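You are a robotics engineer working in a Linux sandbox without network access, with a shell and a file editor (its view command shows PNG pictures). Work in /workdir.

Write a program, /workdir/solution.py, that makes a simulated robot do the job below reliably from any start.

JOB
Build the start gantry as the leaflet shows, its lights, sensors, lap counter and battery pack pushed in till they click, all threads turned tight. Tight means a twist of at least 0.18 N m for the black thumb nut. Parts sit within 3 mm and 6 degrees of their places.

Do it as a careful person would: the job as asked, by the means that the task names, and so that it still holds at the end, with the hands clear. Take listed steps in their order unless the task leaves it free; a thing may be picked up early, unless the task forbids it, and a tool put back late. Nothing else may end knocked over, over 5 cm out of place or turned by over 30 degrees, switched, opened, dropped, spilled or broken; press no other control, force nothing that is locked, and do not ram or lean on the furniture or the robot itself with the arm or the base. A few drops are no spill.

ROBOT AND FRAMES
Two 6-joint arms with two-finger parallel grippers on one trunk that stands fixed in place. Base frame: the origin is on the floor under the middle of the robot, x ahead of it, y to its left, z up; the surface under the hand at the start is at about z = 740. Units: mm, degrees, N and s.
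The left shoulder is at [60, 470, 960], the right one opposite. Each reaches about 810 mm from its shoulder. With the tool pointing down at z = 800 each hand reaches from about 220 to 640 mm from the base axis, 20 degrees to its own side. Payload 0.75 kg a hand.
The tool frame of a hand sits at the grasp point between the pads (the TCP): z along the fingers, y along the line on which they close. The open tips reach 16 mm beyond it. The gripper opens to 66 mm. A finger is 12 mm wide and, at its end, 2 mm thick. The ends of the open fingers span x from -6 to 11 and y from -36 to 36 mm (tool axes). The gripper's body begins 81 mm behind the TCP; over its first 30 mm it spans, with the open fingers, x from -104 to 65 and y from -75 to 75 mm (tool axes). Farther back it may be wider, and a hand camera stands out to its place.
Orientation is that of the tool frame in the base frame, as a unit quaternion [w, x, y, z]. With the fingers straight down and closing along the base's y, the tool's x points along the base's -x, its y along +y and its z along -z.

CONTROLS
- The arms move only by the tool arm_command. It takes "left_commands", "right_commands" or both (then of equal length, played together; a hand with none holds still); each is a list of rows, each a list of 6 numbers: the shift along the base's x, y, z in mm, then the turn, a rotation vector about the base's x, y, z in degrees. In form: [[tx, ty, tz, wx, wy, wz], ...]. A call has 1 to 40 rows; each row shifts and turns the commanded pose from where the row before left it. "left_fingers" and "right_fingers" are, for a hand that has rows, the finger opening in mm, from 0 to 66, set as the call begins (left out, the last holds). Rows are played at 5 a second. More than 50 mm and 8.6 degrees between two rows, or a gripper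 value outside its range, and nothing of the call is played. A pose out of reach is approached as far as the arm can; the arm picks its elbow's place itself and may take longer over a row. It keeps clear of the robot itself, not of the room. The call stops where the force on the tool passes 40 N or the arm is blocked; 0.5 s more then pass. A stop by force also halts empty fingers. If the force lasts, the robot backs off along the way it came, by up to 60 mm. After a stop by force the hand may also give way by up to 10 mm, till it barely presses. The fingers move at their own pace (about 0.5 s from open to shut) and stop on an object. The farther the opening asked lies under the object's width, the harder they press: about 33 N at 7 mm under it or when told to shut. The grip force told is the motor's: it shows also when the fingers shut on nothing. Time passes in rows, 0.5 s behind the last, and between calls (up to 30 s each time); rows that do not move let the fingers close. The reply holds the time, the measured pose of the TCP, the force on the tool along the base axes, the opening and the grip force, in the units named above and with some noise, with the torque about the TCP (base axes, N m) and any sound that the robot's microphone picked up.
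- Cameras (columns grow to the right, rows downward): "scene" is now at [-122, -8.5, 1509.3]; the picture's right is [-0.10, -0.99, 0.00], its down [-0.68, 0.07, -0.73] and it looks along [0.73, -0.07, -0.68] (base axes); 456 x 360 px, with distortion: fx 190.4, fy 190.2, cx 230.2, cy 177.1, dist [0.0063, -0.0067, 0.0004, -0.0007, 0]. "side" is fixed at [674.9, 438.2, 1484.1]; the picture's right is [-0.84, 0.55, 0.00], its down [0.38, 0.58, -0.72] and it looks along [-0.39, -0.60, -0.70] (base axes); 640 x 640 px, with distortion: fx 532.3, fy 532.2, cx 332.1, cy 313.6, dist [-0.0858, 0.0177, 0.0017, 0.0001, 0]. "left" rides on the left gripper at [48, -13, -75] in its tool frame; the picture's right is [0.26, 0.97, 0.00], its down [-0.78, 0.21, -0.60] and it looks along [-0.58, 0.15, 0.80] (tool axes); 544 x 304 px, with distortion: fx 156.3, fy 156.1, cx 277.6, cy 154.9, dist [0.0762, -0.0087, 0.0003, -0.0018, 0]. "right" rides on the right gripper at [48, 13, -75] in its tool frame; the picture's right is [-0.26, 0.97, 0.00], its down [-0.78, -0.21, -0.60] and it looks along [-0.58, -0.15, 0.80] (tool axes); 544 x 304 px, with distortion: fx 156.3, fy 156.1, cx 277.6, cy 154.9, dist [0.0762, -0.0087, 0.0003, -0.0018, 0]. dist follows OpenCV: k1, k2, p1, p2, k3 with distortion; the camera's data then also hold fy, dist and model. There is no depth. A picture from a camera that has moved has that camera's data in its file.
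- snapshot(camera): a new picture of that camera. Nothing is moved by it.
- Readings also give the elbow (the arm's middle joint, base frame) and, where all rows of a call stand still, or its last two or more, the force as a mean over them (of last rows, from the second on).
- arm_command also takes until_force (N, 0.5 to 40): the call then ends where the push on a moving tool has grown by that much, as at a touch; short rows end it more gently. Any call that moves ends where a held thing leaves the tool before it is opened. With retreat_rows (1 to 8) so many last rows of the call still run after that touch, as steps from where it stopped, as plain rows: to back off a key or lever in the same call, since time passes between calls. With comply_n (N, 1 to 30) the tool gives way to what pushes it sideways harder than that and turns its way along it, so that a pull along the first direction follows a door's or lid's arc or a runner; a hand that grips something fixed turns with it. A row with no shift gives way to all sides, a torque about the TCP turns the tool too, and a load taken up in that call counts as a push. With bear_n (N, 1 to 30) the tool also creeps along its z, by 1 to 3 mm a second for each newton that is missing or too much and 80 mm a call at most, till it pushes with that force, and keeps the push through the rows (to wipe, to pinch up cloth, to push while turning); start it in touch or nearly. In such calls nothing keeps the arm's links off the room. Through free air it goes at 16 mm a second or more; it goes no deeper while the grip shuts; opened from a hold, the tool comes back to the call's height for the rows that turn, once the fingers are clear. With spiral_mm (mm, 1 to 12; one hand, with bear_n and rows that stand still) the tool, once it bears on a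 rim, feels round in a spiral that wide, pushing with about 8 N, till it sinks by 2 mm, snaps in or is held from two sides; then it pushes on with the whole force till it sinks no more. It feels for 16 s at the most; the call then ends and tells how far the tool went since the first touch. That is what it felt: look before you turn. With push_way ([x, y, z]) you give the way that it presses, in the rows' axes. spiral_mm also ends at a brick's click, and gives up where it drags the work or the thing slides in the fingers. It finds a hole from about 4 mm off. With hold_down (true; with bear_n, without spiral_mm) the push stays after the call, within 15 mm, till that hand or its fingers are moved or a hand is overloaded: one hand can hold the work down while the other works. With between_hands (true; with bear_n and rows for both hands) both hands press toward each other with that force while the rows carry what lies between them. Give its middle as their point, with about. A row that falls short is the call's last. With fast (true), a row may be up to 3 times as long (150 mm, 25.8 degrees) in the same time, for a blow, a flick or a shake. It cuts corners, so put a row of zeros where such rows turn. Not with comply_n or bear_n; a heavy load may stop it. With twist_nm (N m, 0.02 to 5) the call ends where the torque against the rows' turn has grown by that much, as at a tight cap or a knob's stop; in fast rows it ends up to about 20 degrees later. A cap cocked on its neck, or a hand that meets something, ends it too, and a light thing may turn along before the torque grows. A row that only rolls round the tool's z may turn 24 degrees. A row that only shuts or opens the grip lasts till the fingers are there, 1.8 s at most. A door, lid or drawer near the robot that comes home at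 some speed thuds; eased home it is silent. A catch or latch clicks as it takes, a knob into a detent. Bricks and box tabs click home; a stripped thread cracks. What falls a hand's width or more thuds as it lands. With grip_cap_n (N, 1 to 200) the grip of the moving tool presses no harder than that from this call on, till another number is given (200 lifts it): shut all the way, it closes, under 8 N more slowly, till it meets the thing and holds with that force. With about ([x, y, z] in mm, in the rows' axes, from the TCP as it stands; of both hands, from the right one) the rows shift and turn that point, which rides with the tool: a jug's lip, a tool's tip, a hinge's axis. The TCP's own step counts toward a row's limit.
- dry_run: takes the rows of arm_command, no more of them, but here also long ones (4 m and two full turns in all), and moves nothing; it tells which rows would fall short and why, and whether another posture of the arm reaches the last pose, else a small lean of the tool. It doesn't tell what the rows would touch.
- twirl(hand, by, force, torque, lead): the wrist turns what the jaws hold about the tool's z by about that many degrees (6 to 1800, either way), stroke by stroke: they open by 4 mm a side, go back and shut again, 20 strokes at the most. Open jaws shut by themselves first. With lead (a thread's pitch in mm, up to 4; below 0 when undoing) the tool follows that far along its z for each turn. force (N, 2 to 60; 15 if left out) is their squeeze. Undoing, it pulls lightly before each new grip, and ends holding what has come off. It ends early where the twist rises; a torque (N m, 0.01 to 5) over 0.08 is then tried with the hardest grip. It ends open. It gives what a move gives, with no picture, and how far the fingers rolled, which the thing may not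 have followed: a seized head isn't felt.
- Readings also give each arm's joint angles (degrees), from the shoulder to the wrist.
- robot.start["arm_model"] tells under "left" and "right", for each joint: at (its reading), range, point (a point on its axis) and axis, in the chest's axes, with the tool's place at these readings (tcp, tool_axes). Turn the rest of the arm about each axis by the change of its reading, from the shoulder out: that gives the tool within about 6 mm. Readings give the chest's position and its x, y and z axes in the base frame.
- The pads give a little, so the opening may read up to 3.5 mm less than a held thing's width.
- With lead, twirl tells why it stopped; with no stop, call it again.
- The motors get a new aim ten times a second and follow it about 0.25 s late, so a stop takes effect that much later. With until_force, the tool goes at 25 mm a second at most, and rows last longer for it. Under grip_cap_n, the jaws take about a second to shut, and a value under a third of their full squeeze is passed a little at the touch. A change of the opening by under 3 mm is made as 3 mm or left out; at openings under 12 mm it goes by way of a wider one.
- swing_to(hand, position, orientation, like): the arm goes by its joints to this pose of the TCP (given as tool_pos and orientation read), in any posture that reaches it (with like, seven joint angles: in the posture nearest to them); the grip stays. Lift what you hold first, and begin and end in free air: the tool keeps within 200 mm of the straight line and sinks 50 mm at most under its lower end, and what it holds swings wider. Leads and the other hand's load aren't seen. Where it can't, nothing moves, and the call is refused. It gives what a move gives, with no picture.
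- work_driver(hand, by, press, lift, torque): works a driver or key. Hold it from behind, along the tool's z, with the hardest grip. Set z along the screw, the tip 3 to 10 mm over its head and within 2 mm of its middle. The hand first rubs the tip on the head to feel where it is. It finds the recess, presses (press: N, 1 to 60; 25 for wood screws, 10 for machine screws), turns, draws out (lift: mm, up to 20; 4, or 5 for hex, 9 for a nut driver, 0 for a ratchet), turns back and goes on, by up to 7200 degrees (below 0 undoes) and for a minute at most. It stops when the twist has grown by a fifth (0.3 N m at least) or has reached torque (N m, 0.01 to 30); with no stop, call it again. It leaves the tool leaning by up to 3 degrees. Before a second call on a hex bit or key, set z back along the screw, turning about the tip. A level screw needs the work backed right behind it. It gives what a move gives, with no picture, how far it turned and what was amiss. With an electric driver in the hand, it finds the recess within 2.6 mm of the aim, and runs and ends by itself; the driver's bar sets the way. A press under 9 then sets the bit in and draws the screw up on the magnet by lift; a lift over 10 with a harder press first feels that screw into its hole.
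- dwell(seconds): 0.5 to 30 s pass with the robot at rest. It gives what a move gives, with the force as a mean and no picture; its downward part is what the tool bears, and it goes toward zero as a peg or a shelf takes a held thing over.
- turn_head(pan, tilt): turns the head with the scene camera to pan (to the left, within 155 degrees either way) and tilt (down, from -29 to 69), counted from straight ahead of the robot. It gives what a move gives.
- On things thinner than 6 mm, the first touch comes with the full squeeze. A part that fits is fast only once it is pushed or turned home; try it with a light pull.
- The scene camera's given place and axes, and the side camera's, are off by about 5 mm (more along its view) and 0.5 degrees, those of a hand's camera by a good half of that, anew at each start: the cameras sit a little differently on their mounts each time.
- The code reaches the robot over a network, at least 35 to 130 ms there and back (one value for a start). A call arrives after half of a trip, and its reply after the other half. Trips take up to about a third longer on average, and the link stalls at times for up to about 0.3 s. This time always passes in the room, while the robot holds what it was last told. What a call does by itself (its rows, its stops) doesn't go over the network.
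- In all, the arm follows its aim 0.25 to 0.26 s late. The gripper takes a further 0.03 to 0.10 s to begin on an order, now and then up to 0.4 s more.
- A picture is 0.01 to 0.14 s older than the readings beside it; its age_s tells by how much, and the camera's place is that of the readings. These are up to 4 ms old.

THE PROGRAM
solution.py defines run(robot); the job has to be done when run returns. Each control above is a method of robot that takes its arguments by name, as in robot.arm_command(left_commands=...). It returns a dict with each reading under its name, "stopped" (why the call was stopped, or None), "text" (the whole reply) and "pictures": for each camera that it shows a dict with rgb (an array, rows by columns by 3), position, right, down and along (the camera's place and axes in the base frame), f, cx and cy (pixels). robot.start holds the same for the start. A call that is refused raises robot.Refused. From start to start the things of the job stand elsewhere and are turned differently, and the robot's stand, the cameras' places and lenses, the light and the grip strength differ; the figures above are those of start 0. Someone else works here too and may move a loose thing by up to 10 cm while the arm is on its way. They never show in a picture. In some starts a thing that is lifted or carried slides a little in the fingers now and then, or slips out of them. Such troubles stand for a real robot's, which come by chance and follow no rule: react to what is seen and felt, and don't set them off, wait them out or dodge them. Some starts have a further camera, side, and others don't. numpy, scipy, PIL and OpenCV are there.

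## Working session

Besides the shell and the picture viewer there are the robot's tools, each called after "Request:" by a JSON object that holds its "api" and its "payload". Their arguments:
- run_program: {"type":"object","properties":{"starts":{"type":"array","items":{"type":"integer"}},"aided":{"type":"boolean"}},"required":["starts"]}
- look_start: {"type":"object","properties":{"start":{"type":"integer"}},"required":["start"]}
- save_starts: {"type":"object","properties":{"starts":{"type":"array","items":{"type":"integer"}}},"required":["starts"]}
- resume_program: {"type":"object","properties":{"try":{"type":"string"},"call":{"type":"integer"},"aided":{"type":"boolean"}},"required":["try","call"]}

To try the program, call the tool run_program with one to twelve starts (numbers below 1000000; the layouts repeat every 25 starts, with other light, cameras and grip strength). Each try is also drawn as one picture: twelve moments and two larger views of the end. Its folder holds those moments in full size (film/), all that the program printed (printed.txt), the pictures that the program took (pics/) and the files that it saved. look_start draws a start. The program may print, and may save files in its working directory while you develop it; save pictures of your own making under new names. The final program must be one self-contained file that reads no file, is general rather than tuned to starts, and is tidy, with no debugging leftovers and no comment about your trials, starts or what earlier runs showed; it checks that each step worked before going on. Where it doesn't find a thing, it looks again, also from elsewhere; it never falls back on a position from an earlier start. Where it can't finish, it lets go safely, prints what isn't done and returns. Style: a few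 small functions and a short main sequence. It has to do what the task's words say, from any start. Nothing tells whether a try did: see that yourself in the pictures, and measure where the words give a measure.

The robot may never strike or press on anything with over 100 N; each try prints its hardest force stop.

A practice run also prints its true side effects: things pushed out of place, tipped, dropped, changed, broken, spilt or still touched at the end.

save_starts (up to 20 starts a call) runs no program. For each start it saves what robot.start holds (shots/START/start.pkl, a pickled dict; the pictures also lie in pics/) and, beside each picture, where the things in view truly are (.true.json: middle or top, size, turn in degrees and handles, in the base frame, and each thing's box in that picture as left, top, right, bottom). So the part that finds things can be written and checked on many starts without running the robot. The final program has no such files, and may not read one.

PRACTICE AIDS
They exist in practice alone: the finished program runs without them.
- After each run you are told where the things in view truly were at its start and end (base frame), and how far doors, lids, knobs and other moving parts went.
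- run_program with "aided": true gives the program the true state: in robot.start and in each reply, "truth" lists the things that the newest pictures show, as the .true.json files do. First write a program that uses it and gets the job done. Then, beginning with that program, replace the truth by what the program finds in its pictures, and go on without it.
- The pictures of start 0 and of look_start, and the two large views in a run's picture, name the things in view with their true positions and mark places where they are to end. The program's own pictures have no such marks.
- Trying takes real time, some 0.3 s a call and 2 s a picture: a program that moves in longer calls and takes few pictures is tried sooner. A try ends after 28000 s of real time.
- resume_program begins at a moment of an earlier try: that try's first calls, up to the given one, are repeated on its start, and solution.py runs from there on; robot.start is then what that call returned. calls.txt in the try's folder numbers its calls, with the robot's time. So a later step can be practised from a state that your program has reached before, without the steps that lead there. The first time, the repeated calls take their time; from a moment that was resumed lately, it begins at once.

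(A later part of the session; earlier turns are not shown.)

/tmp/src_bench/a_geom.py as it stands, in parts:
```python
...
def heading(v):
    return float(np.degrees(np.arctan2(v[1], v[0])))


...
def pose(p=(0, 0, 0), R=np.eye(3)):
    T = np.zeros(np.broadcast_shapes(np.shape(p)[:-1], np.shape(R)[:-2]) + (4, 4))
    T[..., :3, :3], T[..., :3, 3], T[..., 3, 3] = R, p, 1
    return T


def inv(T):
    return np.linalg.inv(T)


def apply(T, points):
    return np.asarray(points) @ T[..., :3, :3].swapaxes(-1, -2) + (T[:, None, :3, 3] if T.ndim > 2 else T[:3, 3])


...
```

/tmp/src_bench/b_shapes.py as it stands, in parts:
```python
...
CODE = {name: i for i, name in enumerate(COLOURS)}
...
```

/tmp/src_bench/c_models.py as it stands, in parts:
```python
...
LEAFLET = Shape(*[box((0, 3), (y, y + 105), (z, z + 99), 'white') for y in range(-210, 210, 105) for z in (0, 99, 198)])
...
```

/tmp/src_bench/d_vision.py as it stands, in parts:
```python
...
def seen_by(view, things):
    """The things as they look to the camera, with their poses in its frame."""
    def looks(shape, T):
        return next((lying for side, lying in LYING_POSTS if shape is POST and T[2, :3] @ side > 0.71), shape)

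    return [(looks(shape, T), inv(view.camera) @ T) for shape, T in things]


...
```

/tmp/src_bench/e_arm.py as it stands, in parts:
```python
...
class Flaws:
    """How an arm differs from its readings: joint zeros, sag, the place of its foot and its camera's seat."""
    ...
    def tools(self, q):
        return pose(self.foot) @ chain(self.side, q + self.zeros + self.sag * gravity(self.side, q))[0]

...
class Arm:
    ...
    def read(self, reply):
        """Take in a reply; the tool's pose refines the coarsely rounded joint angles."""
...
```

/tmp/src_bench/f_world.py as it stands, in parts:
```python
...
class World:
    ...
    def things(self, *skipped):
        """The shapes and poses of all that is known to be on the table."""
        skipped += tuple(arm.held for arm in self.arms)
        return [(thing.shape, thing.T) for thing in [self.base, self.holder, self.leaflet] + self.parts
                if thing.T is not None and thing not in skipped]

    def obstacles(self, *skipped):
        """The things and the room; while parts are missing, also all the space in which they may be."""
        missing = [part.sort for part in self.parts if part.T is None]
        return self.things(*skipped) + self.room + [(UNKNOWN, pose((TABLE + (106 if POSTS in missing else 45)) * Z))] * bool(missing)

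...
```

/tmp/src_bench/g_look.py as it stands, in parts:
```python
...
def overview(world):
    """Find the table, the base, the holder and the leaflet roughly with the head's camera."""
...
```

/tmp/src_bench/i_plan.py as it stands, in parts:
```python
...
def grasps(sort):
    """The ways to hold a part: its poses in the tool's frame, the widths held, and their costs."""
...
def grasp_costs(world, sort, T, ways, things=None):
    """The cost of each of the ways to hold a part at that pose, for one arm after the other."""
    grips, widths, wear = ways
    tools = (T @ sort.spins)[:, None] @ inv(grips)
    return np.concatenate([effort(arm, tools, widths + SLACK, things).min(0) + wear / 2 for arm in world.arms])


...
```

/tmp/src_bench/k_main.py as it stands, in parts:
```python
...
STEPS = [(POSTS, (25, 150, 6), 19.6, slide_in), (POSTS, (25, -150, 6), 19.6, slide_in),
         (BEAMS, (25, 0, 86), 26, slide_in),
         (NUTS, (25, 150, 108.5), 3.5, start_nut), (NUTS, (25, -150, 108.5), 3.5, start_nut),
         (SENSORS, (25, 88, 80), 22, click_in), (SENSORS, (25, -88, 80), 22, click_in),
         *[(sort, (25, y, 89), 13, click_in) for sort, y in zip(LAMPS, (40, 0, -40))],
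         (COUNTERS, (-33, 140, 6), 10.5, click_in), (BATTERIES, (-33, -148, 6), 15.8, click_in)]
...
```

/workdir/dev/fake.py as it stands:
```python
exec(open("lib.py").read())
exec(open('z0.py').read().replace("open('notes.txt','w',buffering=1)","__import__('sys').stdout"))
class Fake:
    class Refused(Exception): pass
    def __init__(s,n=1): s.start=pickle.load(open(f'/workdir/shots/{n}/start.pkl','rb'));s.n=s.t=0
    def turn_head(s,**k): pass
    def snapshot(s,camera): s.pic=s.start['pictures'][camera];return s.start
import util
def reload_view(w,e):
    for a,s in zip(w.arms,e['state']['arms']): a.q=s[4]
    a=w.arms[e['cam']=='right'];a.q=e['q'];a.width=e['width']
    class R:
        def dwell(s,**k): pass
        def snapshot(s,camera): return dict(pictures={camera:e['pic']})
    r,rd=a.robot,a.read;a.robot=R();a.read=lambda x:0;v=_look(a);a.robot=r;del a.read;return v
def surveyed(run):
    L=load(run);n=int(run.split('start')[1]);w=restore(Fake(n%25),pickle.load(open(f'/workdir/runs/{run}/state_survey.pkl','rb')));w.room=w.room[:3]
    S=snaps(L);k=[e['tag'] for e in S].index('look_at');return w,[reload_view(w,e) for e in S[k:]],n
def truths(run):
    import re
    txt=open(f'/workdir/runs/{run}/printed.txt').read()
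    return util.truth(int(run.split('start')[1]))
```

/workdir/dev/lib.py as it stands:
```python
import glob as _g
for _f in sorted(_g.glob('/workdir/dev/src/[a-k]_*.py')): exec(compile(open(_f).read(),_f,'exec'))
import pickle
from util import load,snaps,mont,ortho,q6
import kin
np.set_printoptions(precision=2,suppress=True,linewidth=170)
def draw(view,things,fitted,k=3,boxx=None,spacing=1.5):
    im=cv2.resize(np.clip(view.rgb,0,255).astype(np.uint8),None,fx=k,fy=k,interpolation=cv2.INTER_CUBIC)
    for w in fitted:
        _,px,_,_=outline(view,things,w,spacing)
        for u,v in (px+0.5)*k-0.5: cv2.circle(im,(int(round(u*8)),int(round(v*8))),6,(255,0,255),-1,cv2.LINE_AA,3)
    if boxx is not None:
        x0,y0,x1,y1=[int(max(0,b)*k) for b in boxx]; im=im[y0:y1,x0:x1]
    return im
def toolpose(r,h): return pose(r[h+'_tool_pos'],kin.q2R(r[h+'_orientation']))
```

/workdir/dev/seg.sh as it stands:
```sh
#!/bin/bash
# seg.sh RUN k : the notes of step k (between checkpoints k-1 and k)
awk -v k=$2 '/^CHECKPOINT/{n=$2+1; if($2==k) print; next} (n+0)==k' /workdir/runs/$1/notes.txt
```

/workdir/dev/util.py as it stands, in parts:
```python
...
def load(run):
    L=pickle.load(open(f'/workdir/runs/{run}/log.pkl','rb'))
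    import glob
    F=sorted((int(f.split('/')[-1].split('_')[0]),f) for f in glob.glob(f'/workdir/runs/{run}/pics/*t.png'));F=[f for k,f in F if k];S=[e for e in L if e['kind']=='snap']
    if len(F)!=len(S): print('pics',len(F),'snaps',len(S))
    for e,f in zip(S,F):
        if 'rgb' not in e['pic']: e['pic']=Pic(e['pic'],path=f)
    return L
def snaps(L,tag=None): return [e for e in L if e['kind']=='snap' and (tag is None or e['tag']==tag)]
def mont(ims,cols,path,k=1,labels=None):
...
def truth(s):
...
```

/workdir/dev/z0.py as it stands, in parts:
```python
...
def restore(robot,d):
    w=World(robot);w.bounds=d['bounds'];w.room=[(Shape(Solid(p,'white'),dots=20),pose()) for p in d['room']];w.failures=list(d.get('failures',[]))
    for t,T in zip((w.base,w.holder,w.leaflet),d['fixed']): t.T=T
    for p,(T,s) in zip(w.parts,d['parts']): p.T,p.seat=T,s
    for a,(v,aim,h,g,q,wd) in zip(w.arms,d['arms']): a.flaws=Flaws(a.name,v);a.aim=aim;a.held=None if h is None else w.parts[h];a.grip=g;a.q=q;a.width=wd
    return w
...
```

```bash
cd /workdir/dev; ./seg.sh 033_start304 4 | grep -v locate | cut -c1-200 | head -110; grep -h "  left" ../runs/027_start19*/notes.txt | head -12
```

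```text
plan thumb nut 1.07 left 26 None
 # 47 call 241 t 517.20
pick thumb nut left lean 14.85 0.88 1.35 [0.4, -0.6, -0.6, -0.2, 0.3, -0.8]
    settle [0.7, -0.6, -0.1, -0.1, 0.1, -0.1]
    settle [-0.2, -0.6, -0.6, 0.2, -0.1, -0.0]
  miss [1.0, 0.5, -0.5, -0.0, -0.1, 0.2]
  miss [1.8, -0.2, 0.6, -0.2, -0.4, 0.2]
  width 24.80 26
plan thumb nut 0.18 left 25.80 None
 # 48 call 254 t 552.70
  grip [0.79, 0.74] [0.6, 0.2, -1.1, -0.0, -1.3, 0.0]
  gantry 0.91 [0.5, -0.9, -1.0, -0.4, 0.0, -0.1]
    then 0.94 [0.1, 0.1, 0.2, -0.0, 0.0, -0.1]
  aim [-0.6, 2.7, 29.5] 29.71 [1.7, 0.6, -0.3] [5.4, -4.4, -0.3]
    settle [-0.0, -1.7, -0.7, 0.1, 0.0, -0.1]
    settle [-0.4, -0.3, 1.9, -0.4, -0.1, -0.0]
 # 49 call 259 t 562.30
  grip [0.76, 0.7] [0.0, -0.1, -0.2, 0.0, -1.0, -0.0]
  gantry 0.86 [1.7, -3.4, 1.9, 1.1, 0.5, -0.3]
    then 0.93 [0.1, -0.1, 0.2, -0.0, 0.0, -0.1]
  aim [-4.1, -3.1, 1.9] 2.09 [-1.2, -0.9, 0.2] [3.7, -2.8, 13.4]
  depth 1.41
    settle [-0.3, 0.7, 0.1, -0.3, 0.2, 0.1]
 # 50 call 262 t 567.50
  grip [0.81, 0.73] [0.0, -0.0, -0.1, 0.0, -0.3, -0.0]
  gantry 0.96 [-1.7, 2.7, -0.6, -0.1, 0.0, 0.4]
    then 0.92 [0.2, 0.1, 0.3, -0.0, 0.0, -0.1]
  aim [-0.4, 0.2, 5.1] 5.15 [0.3, -0.0, 0.0] [1.9, -0.6, 2.6]
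  probe [1.0, -2.7, 4.7, -0.7, -0.4, -0.0] [1.9, -1.7, 10.5]
  wiggled [1.3, -3.6, 4.8, -0.7, -0.5, 0.1] [5.4, -4.8, 10.5]
 # 51 call 266 t 576.50
  grip [0.77, 0.69] [-0.0, 0.1, -0.4, -0.1, -4.0, -0.1]
  gantry 0.86 [1.3, -2.4, 1.1, 0.9, 0.6, -0.1]
    then 0.93 [0.5, -0.0, 0.5, -0.0, 0.0, -0.3]
  aim [-1.1, -0.7, -1.2] -0.90 [1.8, 0.8, 0.6] [3.9, -4.1, 11.2]
  first stroke 15
** TROUBLE a place is out of reach 
plan thumb nut 0.20 left 25.80 None
 # 52 call 271 t 584.80
  grip [0.78, 0.7] [-0.0, -0.1, -0.0, -0.0, -0.3, -0.1]
  gantry 0.60 [-0.6, 1.7, -0.6, 0.2, 0.7, 0.5]
    then 0.38 [0.3, -0.0, -0.0, 0.0, 0.0, -0.3]
  aim [-0.7, 0.5, 23.9] 23.98 [0.6, -0.2, -0.7] [2.5, -1.2, -1.3]
    settle [-6.8, 0.1, -11.4, 0.9, 1.1, -0.4]
    settle [-6.2, 0.5, -10.5, 1.2, 1.4, -0.4]
    settle [-4.6, -0.5, -7.4, 0.6, 0.8, -0.3]
 # 53 call 277 t 597.20
  grip [0.71, 0.56] [1.5, 0.0, -4.0, -0.2, -3.4, -0.2]
  gantry 0.50 [-1.9, 0.0, -0.2, -0.0, -0.2, 0.3]
    then 0.28 [0.0, -2.4, -0.0, -0.0, -0.0, -0.0]
  aim [5.4, -3.8, 19.6] 19.72 [0.8, 0.4, 0.1] [0.8, 1.8, 28.7]
  depth -16.22
    settle [-1.5, 3.9, -7.9, 0.8, 1.0, 0.5]
    settle [-0.7, 3.6, -8.1, 0.6, 0.9, 0.4]
    settle [-1.6, 4.1, -7.9, 0.7, 0.8, 0.3]
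 # 54 call 282 t 607.50
  grip [0.72, 0.61] [0.3, 0.1, -0.7, -0.0, -0.9, -0.1]
  gantry 0.48 [-1.7, 2.4, 0.8, -0.0, -1.0, 0.0]
    then 0.30 [0.9, -1.7, -0.0, -0.0, -0.0, -0.7]
  aim [5.0, -2.7, 19.0] 19.22 [0.1, 1.5, 0.2] [1.8, -1.8, 24.3]
    settle [-2.2, 2.0, -7.1, 0.8, 0.5, -0.2]
    settle [-1.4, 1.3, -6.9, 0.5, 0.5, -0.1]
    settle [-2.3, 2.0, -6.9, 0.9, 0.6, 0.0]
  probe [4.5, -4.4, 17.3, -1.7, -1.2, 0.4] [-2.6, 4.9, 33.6]
  wiggled [5.7, -5.7, 17.3, -1.8, -1.1, 0.4] [0.4, 1.6, 35.7]
 # 55 call 289 t 623.90
  grip [0.69, 0.62] [0.5, -0.1, -0.3, -0.1, -1.2, -0.2]
  gantry 0.51 [1.1, 1.5, -0.2, 0.0, -0.2, 0.7]
    then 0.26 [1.6, 1.3, -0.0, -0.0, -0.0, -0.8]
  aim [4.5, -9.0, 20.0] 20.26 [-1.0, -1.3, 0.7] [-0.2, 3.0, 35.9]
    settle [-0.2, 4.9, -8.1, 0.7, 0.8, 0.5]
    settle [0.2, 4.1, -8.1, 0.9, 0.7, 0.1]
    settle [-0.1, 4.0, -8.0, 0.7, 0.4, 0.2]
 # 56 call 294 t 634.20
  grip [0.75, 0.72] [-0.3, 0.0, -0.4, -0.0, -0.2, -0.1]
  gantry 0.52 [-4.1, -1.7, 1.7, 0.2, -1.3, 0.8]
    then 0.26 [1.1, -0.9, -0.1, -0.0, -0.0, -1.3]
  aim [3.7, -1.4, 18.0] 18.18 [-0.9, 0.8, 0.4] [-0.6, 0.0, 27.8]
    settle [-1.8, 1.8, -6.4, 0.5, 0.2, -0.6]
    settle [-1.6, 1.3, -6.3, 0.4, 0.3, -0.0]
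    settle [-1.9, 1.4, -6.4, 0.7, 0.4, -0.1]
  probe [4.1, -3.4, 16.9, -1.6, -1.1, 0.4] [-3.3, 4.0, 31.7]
  wiggled [5.2, -5.6, 16.8, -2.1, -1.1, 0.9] [0.5, 0.4, 35.1]
 # 57 call 301 t 650.50
  grip [0.72, 0.6] [0.3, -0.0, -0.1, -0.0, 0.1, -0.1]
  gantry 0.45 [-0.2, 0.6, 1.4, 0.1, -1.1, 1.2]
    then 0.26 [3.3, -0.6, -0.0, -0.0, 0.0, -2.1]
  aim [3.2, -6.1, 18.6] 18.96 [-2.1, -1.5, 1.8] [1.4, 1.1, 34.7]
    settle [1.2, 2.7, -6.9, 0.5, 0.2, 0.3]
    settle [-0.5, 4.3, -7.0, 1.1, 0.6, -0.0]
    settle [0.1, 3.4, -7.0, 0.6, 0.6, 0.2]
 # 58 call 306 t 660.70
  grip [0.75, 0.67] [-0.2, 0.0, -0.2, -0.0, 0.1, -0.1]
  gantry 0.45 [-3.0, 1.3, 0.5, -0.1, -0.7, 2.2]
    then 0.11 [1.1, 0.8, 0.0, -0.0, -0.0, 0.3]
  aim [4.1, -5.6, 19.5] 19.70 [-0.6, -1.0, -2.6] [-1.7, 1.1, 25.5]
    settle [-0.8, 4.1, -7.9, 0.7, 0.8, 0.4]
    settle [-0.1, 3.3, -7.8, 0.4, 0.7, 0.4]
    settle [-0.7, 3.7, -7.9, 0.7, 0.7, 0.2]
  probe [2.5, -5.5, 18.1, -1.5, -1.2, 0.1] [-4.5, 3.7, 31.5]
  wiggled [6.2, -7.5, 18.2, -2.0, -1.3, 0.7] [0.6, 0.5, 35.3]
 # 59 call 313 t 677.20
  grip [0.7, 0.59] [0.1, 0.0, -0.2, -0.1, -0.0, 0.1]
  gantry 0.42 [0.2, -1.0, 0.3, 0.1, -0.3, -0.4]
    then 0.07 [0.1, -1.8, -0.0, 0.0, -0.0, -0.3]
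  aim [8.2, -4.8, 20.0] 20.44 [-2.2, -1.7, 1.4] [0.0, -0.1, 35.9]
    settle [-4.0, 1.7, -8.2, 0.7, 0.8, -0.2]
    settle [-4.2, 1.8, -8.3, 0.6, 0.8, -0.1]
    settle [-3.1, 1.3, -8.1, 0.6, 0.9, 0.1]
 # 60 call 318 t 687.50
  left 0.88 [0.2, -0.3, -3.4, -0.6, -0.4, -0.1]
  left 0.90 [0.2, -0.2, -3.6, -1.0, -0.1, 0.3]
  left 0.94 [-0.2, 0.0, 0.6, 0.2, 0.8, -0.0]
  left 0.86 [-0.3, 0.3, 1.5, 0.4, 0.3, -0.1]
  left 0.70 [-1.3, -0.1, 1.7, 0.2, 0.1, 0.2]
  left 0.88 [-0.2, -0.4, -3.3, 0.1, -0.4, -0.4]
  left 0.85 [-0.0, -0.1, -2.3, -0.8, -0.2, -0.1]
  left 0.95 [-0.2, 0.1, 0.2, -0.1, 0.8, -0.0]
  left 0.88 [-0.8, -0.4, 1.3, 0.4, 0.0, 0.1]
  left 0.69 [-1.1, 0.0, 1.2, -0.3, 0.4, 0.1]
  left 0.87 [0.1, -0.0, -3.8, -0.8, -0.7, -0.1]
  left 0.89 [-0.3, -0.8, -4.7, -0.3, -0.2, -0.1]
```

View /workdir/runs/033_start304/film.png

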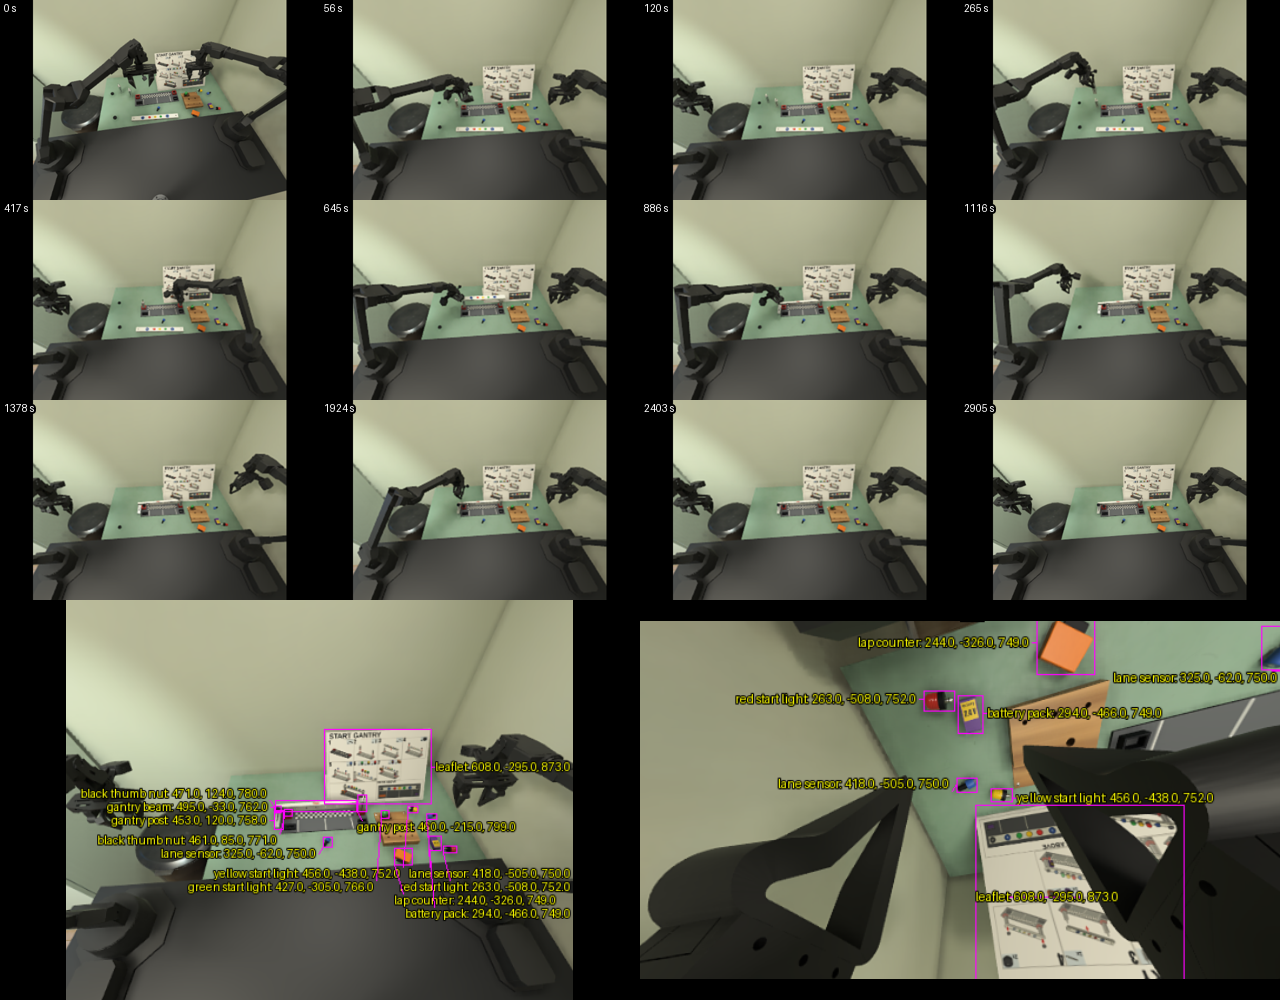

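```bash
cd /workdir/dev; cat > t73.py <<'E'
exec(open("fake.py").read())
import sys
def NOTE(*a): print(*a)
run=sys.argv[1];n=int(run.split('start')[1]);w=restore(Fake(n%25),pickle.load(open(f'/workdir/runs/{run}/state_0.pkl','rb')))
print('leaflet',w.leaflet.T[:3,3],heading(w.leaflet.T[:3,0]),'base',w.base.T[:3,3],w.bounds)
gantry=[(sort.shape,w.base.T@pose(place)) for sort,place,*_ in STEPS]
for part in w.parts:
    print(part.sort.name,apply(inv(w.base.T),part.middle).round(),[grasp_costs(w,part.sort,part.T,grasps(part.sort),w.obstacles(part)+c).min().round(1) for c in([],gantry)])
E
python t73.py 033_start311;  ls -d ../runs/*start1{11,36,86} ; python t73.py 032_start186; grep -v locate ../runs/033_start311/notes.txt | grep -E "found post|lag|\|\|" | cut -c1-600 | head -20
```

```text
leaflet [ 549.47 -302.26  741.04] 1.4494424628281306 base [ 441.44 -117.43  740.  ] [[ 220. -680.  740.]
 [ 735.  320.  740.]]
beam [-144.  -43.   10.] [np.float64(0.5), np.float64(0.5)]
lap counter [  49. -219.   11.] [np.float64(0.8), np.float64(0.8)]
battery pack [ -11. -402.    9.] [np.float64(0.7), np.float64(0.7)]
red light [-120. -357.   10.] [np.float64(1.2), np.float64(1.2)]
yellow light [-182. -266.   13.] [np.float64(0.4), np.float64(0.4)]
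green light [ -92. -404.   12.] [np.float64(0.4), np.float64(0.4)]
lane sensor [137.  36.  10.] [np.float64(11.5), np.float64(inf)]
lane sensor [  60. -318.    9.] [np.float64(0.7), np.float64(0.7)]
post [-118.  208.   54.] [np.float64(0.2), np.float64(0.2)]
post [-116.  309.   52.] [np.float64(0.2), np.float64(0.2)]
thumb nut [-170.  290.    6.] [np.float64(0.8), np.float64(0.8)]
thumb nut [ 15. 300.   7.] [np.float64(0.8), np.float64(0.8)]
../runs/019_start111
../runs/023_start136
../runs/027_start186
../runs/032_start186
leaflet [ 533.94 -329.14  740.54] 0.26684429374361196 base [ 428.62 -107.65  740.  ] [[ 210.   -665.    740.  ]
 [ 720.    328.49  740.  ]]
beam [-144.  -42.   10.] [np.float64(0.5), np.float64(0.5)]
lap counter [  49. -220.   10.] [np.float64(0.9), np.float64(0.9)]
battery pack [ -11. -401.    9.] [np.float64(0.8), np.float64(0.8)]
red light [-120. -356.   13.] [np.float64(1.2), np.float64(1.2)]
yellow light [-181. -266.   12.] [np.float64(0.4), np.float64(0.4)]
green light [ -92. -405.   11.] [np.float64(0.6), np.float64(0.6)]
lane sensor [-106. -126.   10.] [np.float64(0.7), np.float64(0.7)]
lane sensor [  59. -318.    9.] [np.float64(0.7), np.float64(0.7)]
post [-117.  209.   52.] [np.float64(0.1), np.float64(0.1)]
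post [-115.  308.   52.] [np.float64(0.1), np.float64(0.1)]
thumb nut [-170.  290.    8.] [np.float64(0.6), np.float64(0.6)]
thumb nut [ 14. 301.   6.] [np.float64(0.8), np.float64(0.8)]
  found post [(0.93, 1, 323, 190, 792), (0.46, 0, 609, -551, 751), (0.42, 0, 322, 89, 792), (0.51, 0, 602, -551, 752), (0.34, 0, 191, -345, 751), (0.47, 0, 609, -551, 751), (0.4, 0, 192, -456, 751), (0.35, 0, 193, -95, 751)]
  found post [(0.46, 0, 609, -551, 751), (0.42, 0, 322, 89, 792), (0.34, 0, 191, -345, 751), (0.47, 0, 600, -548, 753), (0.47, 0, 609, -551, 751), (0.4, 0, 192, -456, 751), (0.35, 0, 193, -95, 751), (0.44, 0, 190, -585, 751)]
  found post [(0.42, 0, 322, 89, 792), (0.19, 0, 602, -542, 750), (0.22, 0, 595, -529, 791), (0.51, 0, 192, -456, 751), (0.11, 0, 546, -516, 793), (0.35, 0, 193, -95, 751), (0.44, 0, 190, -585, 751), (0.34, 0, 191, -345, 751)]
  found post [(0.42, 0, 322, 89, 792), (0.19, 0, 602, -542, 750), (0.22, 0, 595, -529, 791), (0.11, 0, 546, -516, 793), (0.1, 0, 200, -399, 751), (0.11, 0, 200, -398, 751), (0.35, 0, 193, -95, 751), (0.34, 0, 191, -345, 751)]
  found post [(0.78, 0, 322, 90, 793), (0.12, 0, 552, -519, 792), (0.1, 0, 564, -525, 794), (0.4, 0, 598, -302, 751), (-0.17, 0, 445, -85, 795), (-0.39, 0, 436, -176, 747), (-0.01, 0, 473, -286, 793), (-0.05, 0, 225, -392, 793)]
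  found post [(0.86, 1, 321, 89, 794)]
      || stopped in row 4 (left hand): the torque grew by the amount asked; the commanded pose is now the measured one
      || stopped in row 4 (right hand): the torque grew by the amount asked; the commanded pose is now the measured one
      || heard: snap
```

```bash
cd /workdir/runs; for r in 033_start30{0,1,2,3,6,7,8} 033_start310; do echo == $r; grep -v locate $r/notes.txt | grep -B4 -A3 "TROUBLE" | cut -c1-190 | grep -v "^--"; done | head -190
```

```text
== 033_start300
  wiggled [0.3, 0.6, -1.0, 0.1, -0.0, 0.1] [-2.8, -4.3, 2.2]
 # 110 call 839 t 1643.80
  grip [0.74, 0.72] [-0.0, -0.0, 0.2, -0.0, 1.3, 0.0]
  gantry 0.39 [0.5, -0.0, 0.0, -0.1, 0.0, -0.6]
** TROUBLE the base is not where it was 
  base 0.94 [486.2, -116.8, 740.0]
plan lane sensor 3.85 right 19.50 None
 # 112 call 851 t 1682.50
== 033_start301
CHECKPOINT 3 call 243 t 490.10 cpu 85
plan thumb nut 1.21 left 26 None
 # 50 call 249 t 502.70
pick thumb nut left lean 0.01 0.02 -0.47 [-0.8, -1.8, 0.1, -0.1, -0.0, -0.0]
** TROUBLE the thumb nut is not where it was 
  found thumb nut [(1.28, 1, 328, 328, 747)]
plan thumb nut 1.18 left 26 None
 # 54 call 266 t 532.40
  down [-1.6, -2.3, -0.8, -0.5, 0.2, 0.3]
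plan lane sensor 4.55 right 20 None
 # 93 call 717 t 1400.70
pick lane sensor right lean 15.07 0.11 -0.00 [-1.9, 1.9, -0.1, -0.0, -0.1, -7.3]
** TROUBLE the lane sensor is not where it was 
  found lane sensor [(1.15, 1, 300, -113, 750)]
plan lane sensor 4.99 right 20 None
 # 97 call 734 t 1432.50
== 033_start302
  width 31.60 32
plan beam 0.17 right 32.60 None
      || stopped in row 5 (right hand): the held thing left the tool; the commanded pose is now the measured one
      * lag right [-61.8, 10.6, -45.0, 0.5, 0.4, 0.7] [46.0, 35.0, 80.0, 14.0, 55.0, 128.0] t 403.20
** TROUBLE the beam has slipped out of the fingers 
  found beam [(0.87, 1, 340, -59, 748)]
plan beam 1.19 right 32 None
 # 45 call 226 t 439.30
  down [-1.9, -2.3, -0.9, -0.6, 0.5, 0.1]
plan lane sensor 4.17 right 20 None
 # 90 call 726 t 1415.90
pick lane sensor right lean 4.03 0.07 -0.05 [-2.6, 2.7, -1.0, 0.4, 11.0, -4.1]
** TROUBLE the lane sensor is not where it was 
  found lane sensor [(1.23, 1, 300, -109, 750)]
plan lane sensor 4.17 right 20 None
 # 94 call 743 t 1449.20
== 033_start303
CHECKPOINT 6 call 853 t 1655.10 cpu 200
plan lane sensor 3.64 right 20 None
 # 113 call 860 t 1670.20
pick lane sensor right lean 30.00 0.00 -0.49 [0.0, 0.0, 1.0, 0.0, 0.0, 0.0]
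** TROUBLE the lane sensor is not where it was 
  found lane sensor [(1.26, 1, 382, -403, 751)]
plan lane sensor 7.28 right 20 None
 # 117 call 877 t 1704.20
CHECKPOINT 10 call 1015 t 2000.10 cpu 230
plan lap counter 13.45 right 46 [412.2, 1.9, 767.0]
 # 133 call 1022 t 2020.70
pick lap counter right lean 30.10 0.94 0.54 [-0.2, 0.9, -0.8, -0.5, -0.1, 0.0]
** TROUBLE the lap counter is not where it was 
  found lap counter [(0.91, 1, 608, -312, 749)]
plan lap counter 13.54 right 46 [412.2, 1.9, 767.0]
 # 137 call 1037 t 2048.30
pick lap counter right lean 30.00 0.93 0.51 [-0.8, -0.3, -0.7, 0.0, -0.3, -0.1]
** TROUBLE the lap counter is not where it was 
  found lap counter [(0.89, 1, 608, -312, 749)]
plan lap counter 13.46 right 46 [412.2, 1.9, 767.0]
 # 141 call 1052 t 2076.60
== 033_start306
CHECKPOINT 2 call 204 t 397.70 cpu 69
plan beam 1.43 right 32 None
 # 44 call 210 t 411.50
pick beam right lean 1.16 0.33 0.47 [4.4, -0.7, 1.1, 1.0, -0.5, 0.1]
** TROUBLE the beam is not where it was 
  found beam [(0.99, 1, 341, -14, 749)]
plan beam 0.95 right 32 None
 # 48 call 226 t 437.40
== 033_start307
  down [-1.2, -2.4, 1.0, -0.6, 0.4, -0.3]
plan lane sensor 3.58 right 20 None
 # 86 call 684 t 1342.30
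pick lane sensor right lean 29.99 0.14 0.34 [-1.2, -1.2, -0.0, -0.0, -0.0, -7.2]
** TROUBLE the lane sensor is not where it was 
  found lane sensor [(1.2, 1, 266, -7, 750)]
plan lane sensor 3.58 right 20 None
 # 90 call 704 t 1386.20
  down [-1.7, -3.2, 0.1, -0.7, 0.5, -0.1]
plan yellow light 3.04 right 22 None
 # 100 call 798 t 1570.10
pick yellow light right lean 33.98 0.17 -0.02 [-1.7, -0.1, 0.1, -0.0, -0.0, -5.1]
** TROUBLE the yellow light is not where it was 
  found yellow light [(1.21, 1, 262, -123, 752)]
plan yellow light 3.04 right 22 None
 # 104 call 815 t 1599.20
  down [-0.6, -0.3, -0.4, 0.1, 0.2, -0.2]
plan green light 3.04 right 22 None
 # 110 call 875 t 1728.10
pick green light right lean 34.01 0.22 0.15 [-0.5, -1.9, -0.2, 0.0, 0.0, 0.5]
** TROUBLE the green light is not where it was 
  found green light [(1.2, 1, 278, -105, 752)]
plan green light 3.01 right 22 None
 # 114 call 892 t 1757.20
== 033_start308
CHECKPOINT 2 call 205 t 428.30 cpu 74
plan beam 1.59 right 32 None
 # 42 call 212 t 444.70
pick beam right lean 15.03 0.05 -0.23 [1.8, -1.5, 0.7, 0.1, -0.2, -1.1]
** TROUBLE the beam is not where it was 
  found beam [(1.02, 1, 287, 49, 748)]
plan beam 1.50 right 32 None
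 # 46 call 228 t 469.40
  gantry 0.84 [2.3, 0.3, 1.6, -0.2, 0.3, 0.3]
    then 0.97 [0.3, -0.1, 0.1, 0.0, 0.0, 0.1]
  aim [-0.9, 0.6, -1.7] -1.30 [-0.6, 2.5, -0.3] [3.2, 1.4, 9.5]
  first stroke 38
** TROUBLE a place is out of reach 
plan thumb nut 0.18 right 25.20 None
 # 87 call 592 t 1140.20
  grip [0.87, 0.78] [0.1, 0.0, -0.2, 0.1, -1.2, 0.1]
== 033_start310
CHECKPOINT 11 call 900 t 1815.10 cpu 181
plan battery pack 6.45 right 26.50 None
      || stopped in row 14 (right hand): the force on the tool passed its limit at 40 N (the readings are from after the stop); the commanded pose is now the measured on
      * lag right [18.5, -3.1, 47.0, 0.2, -6.8, -0.2] [-1.0, 45.0, 64.0, -1.0, 95.0, -4.0] t 1829.20
** TROUBLE stopped in row 14 (right hand): the force on the tool passed its limit at 40 N (the readings are from after the stop); the commanded pose is now the measured one 
      || stopped (right hand): the force on the tool passed its limit at 42 N (the readings are from after the stop); the commanded pose is now the measured one
** relax failed
plan battery pack 9.45 right 26.50 None
      * lag right [21.4, -2.7, 55.8, -0.2, -7.5, -0.4] [-1.0, 45.0, 64.0, -1.0, 95.0, -3.0] t 1839.60
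 # 109 call 912 t 1841.60
pick battery pack right lean 29.92 0.83 1.25 [-0.2, 0.3, 0.2, 0.2, -0.2, -0.2]
      || stopped in row 5 (right hand): the force on the tool passed its limit at 40 N (the readings are from after the stop); the commanded pose is now the measured one
** TROUBLE stopped in row 5 (right hand): the force on the tool passed its limit at 40 N (the readings are from after the stop); the commanded pose is now the measured one 
plan battery pack 9.01 right 48.00 [274.0, -92.0, 748.7]
 # 110 call 923 t 1863.10
pick battery pack right lean 14.93 0.92 1.33 [-0.5, 0.2, -0.4, 0.0, 0.4, -0.1]
```

```bash
cd /workdir/dev; cat > /tmp/t.py <<'E'
exec(open("fake.py").read())
L=load('033_start311');S=snaps(L)
for i,e in enumerate(S[:48]): print(i,e['tag'],e['cam'],e['t'],e['state']['fixed'][2][:3,3].round(),Flaws(e['cam'],e['state']['arms'][e['cam']=='right'][0]).tools(e['q'][None])[0][:3,3].round())
E
python /tmp/t.py; ls ../runs/033_start311/film ../runs/033_start310/film
```

```text
../runs/033_start310/film:
00_0s.png
01_55s.png
02_114s.png
03_162s.png
04_298s.png
05_466s.png
06_718s.png
07_932s.png
08_1161s.png
09_1366s.png
10_1686s.png
11_1977s.png

../runs/033_start311/film:
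00_0s.png
01_36s.png
02_106s.png
03_159s.png
04_303s.png
05_451s.png
06_690s.png
07_952s.png
08_1174s.png
09_1372s.png
10_1697s.png
11_1944s.pngTraceback (most recent call last):
  File "/tmp/t.py", line 1, in <module>
    exec(open("fake.py").read())
    ~~~~^^^^^^^^^^^^^^^^^^^^^^^^
  File "<string>", line 1, in <module>
  File "<string>", line 4, in <module>
ModuleNotFoundError: No module named 'util'
```

View /workdir/runs/033_start310/film.png

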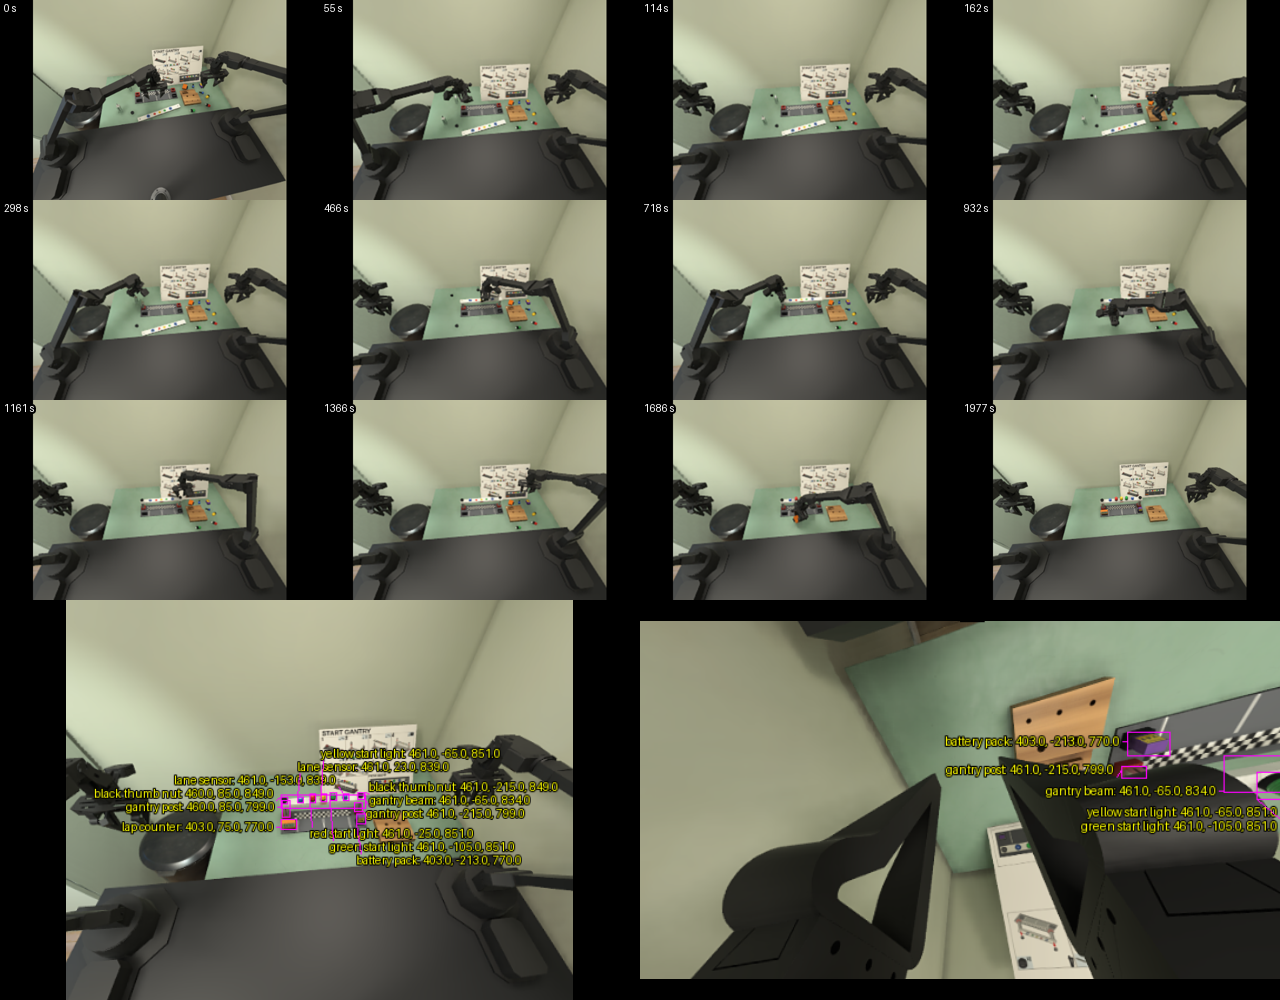

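```bash
cd /workdir/dev; cat > t74.py <<'E'
exec(open("fake.py").read())
import glob,sys
for r in sorted(glob.glob('/workdir/runs/'+sys.argv[1])):
    run=r.split('/')[-1];n=int(run.split('start')[1]);L=load(run);S=snaps(L)
    try: d=pickle.load(open(r+'/state_0.pkl','rb'))
    except Exception: continue
    tr=util.truth(n%25);g=lambda s:[x for x in tr if x['name']==s][0]
    b=np.array(g('start line base')['centre']);lf=g('leaflet');true=np.array(lf['centre'])-b
    out=[]
    for fixed in(S[1]['state']['fixed'],d['fixed']):
        T=fixed[2];out+=[(apply(T,LEAFLET.middle)-fixed[0][:3,3]-true)[:2].round(),round(heading(T[:3,0])-90-lf['turn'] if 'turn' in lf else heading(T[:3,0]),1)]
    print(run,*out,'base',(S[1]['state']['fixed'][0][:2,3]-b[:2]).round())
print(lf)
E
python t74.py '03[3]_*'; python t74.py '02[67]_*'
```

```text
033_start300 [-25.  -3.] 0.0 [-24.  -3.] 0.5 base [ 0. -1.]
033_start301 [-23.  -4.] 0.0 [-25.  -3.] -0.6 base [11. -8.]
033_start302 [-26.  -5.] 0.0 [-24.   1.] -1.1 base [7. 0.]
033_start303 [-23. -10.] 0.0 [-20.  -8.] 3.7 base [ 8. -3.]
033_start304 [-25.  -3.] 0.0 [-26.  -4.] -0.1 base [-5. -3.]
033_start305 [-28.  -6.] 0.0 [-23.  -7.] 1.7 base [ 4. -2.]
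033_start306 [-21.  -7.] 0.0 [-25.  -0.] -1.8 base [5. 0.]
033_start307 [-20. -14.] 0.0 [-25.  -1.] 1.5 base [17.  4.]
033_start308 [-22. -12.] 0.0 [-24.   1.] -2.3 base [ 2. -9.]
033_start309 [-17.  -6.] 0.0 [-27.  -1.] 0.5 base [-1.  9.]
033_start310 [-25.  87.] 0.0 [-26.  85.] -0.7 base [-2.  3.]
033_start311 [-25.  34.] 0.0 [-25.  36.] 1.4 base [ 6. -2.]
{'name': 'leaflet', 'centre': [637.0, -334.0, 873.0], 'size': [420.0, 193.0, 265.0], 'yaw': -89.0, 'tilt': 0, 'foot_top_z': [740.0, 1005.0], 'box': [56, 163, 209, 321]}
026_start150 [-29.  -2.] 0.0 [-22.   2.] 3.8 base [5. 3.]
026_start151 [-22.   3.] 0.0 [-24.   0.] 0.5 base [ 0. -5.]
026_start152 [-21.  -5.] 0.0 [-24.   3.] -0.1 base [ 1. -7.]
026_start153 [-29.  -9.] 0.0 [-22. -10.] 1.3 base [-11.  -6.]
026_start154 [-24.  -7.] 0.0 [-16.   3.] 2.4 base [-6. -4.]
026_start155 [-28.  -4.] 0.0 [-26.  -3.] 1.1 base [-5. -9.]
026_start156 [-23.  -9.] 0.0 [-22.   0.] -0.9 base [12. -3.]
026_start157 [-25.  -7.] 0.0 [-25.  -3.] 1.5 base [2. 0.]
026_start162 [-21. -11.] 0.0 [-26. -13.] -0.5 base [14.  9.]
026_start164 [-26.  -8.] 0.0 [-21.   0.] -0.2 base [-3. -5.]
026_start166 [-23. -13.] 0.0 [-23.  -2.] -0.2 base [11.  3.]
026_start169 [-23. -17.] 0.0 [-20.  -7.] 0.5 base [10.  1.]
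027_start183 [-24. -12.] 0.0 [-22. -10.] -1.9 base [19.  4.]
027_start184 [-23. -11.] 0.0 [-26. -10.] 1.0 base [ 0. -1.]
027_start185 [-22.  -8.] 0.0 [-23.   2.] 0.7 base [-0.  6.]
027_start186 [-22.   4.] 0.0 [-28.  -1.] 0.3 base [-6.  7.]
027_start188 [-21.  -8.] 0.0 [-24.   1.] -0.6 base [ 3. -6.]
027_start190 [-27.  -8.] 0.0 [-27.  -3.] -0.9 base [-7. -3.]
027_start192 [-18. -13.] 0.0 [-24.  -2.] 0.0 base [22. -2.]
027_start193 [-20. -10.] 0.0 [-24. -10.] -0.5 base [ 5. -0.]
027_start195 [-21. -10.] 0.0 [-26. -12.] -1.2 base [5. 5.]
027_start196 [-23.  -7.] 0.0 [-26.  -2.] -0.2 base [5. 5.]
027_start197 [-25.  -9.] 0.0 [-30.  -6.] -1.7 base [-4. -1.]Traceback (most recent call last):
  File "/workdir/dev/t74.py", line 10, in <module>
    for fixed in(S[1]['state']['fixed'],d['fixed']):
                 ~^^^
IndexError: list index out of range
```

```bash
cd /workdir/dev; cat > t75.py <<'E'
exec(open("fake.py").read())
import sys
ims=[]
for run in sys.argv[1:]:
    L=load(run);n=int(run.split('start')[1]);e=[e for e in L if e['kind']=='scene'][0]
    R=Fake(n%25);R.start=dict(R.start,pictures=dict(scene=e['pic']));w=World(R);VV=[];_V=View
    class View(_V):
        def __init__(s,*a): _V.__init__(s,*a);VV.append(s)
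    overview(w);View=_V;v=VV[0];print(run,w.leaflet.T[:3,3],w.bounds,v.table)
    a=draw(v,seen_by(v,w.things()),[2],3,(130,60,380,240));b=np.uint8(v.evidence[CODE['white']].astype(int)+100);b=cv2.resize(b[60:240,130:380],None,fx=3,fy=3,interpolation=0)
    ims+=[a,np.dstack([b]*3)]
mont(ims,2,'../v/a.png')
E
python t75.py 033_start310 033_start311 033_start309
```

```text
033_start310 [ 530. -195.  740.] [[ 215. -625.  740.]
 [ 730.  375.  740.]] [159.52 189.7  159.91]
033_start311 [ 550.  -302.5  740. ] [[ 220. -680.  740.]
 [ 735.  320.  740.]] [128.99 156.23 128.89]
033_start309 [ 535. -335.  740.] [[ 215. -620.  740.]
 [ 730.  380.  740.]] [135.42 161.   131.24]
```

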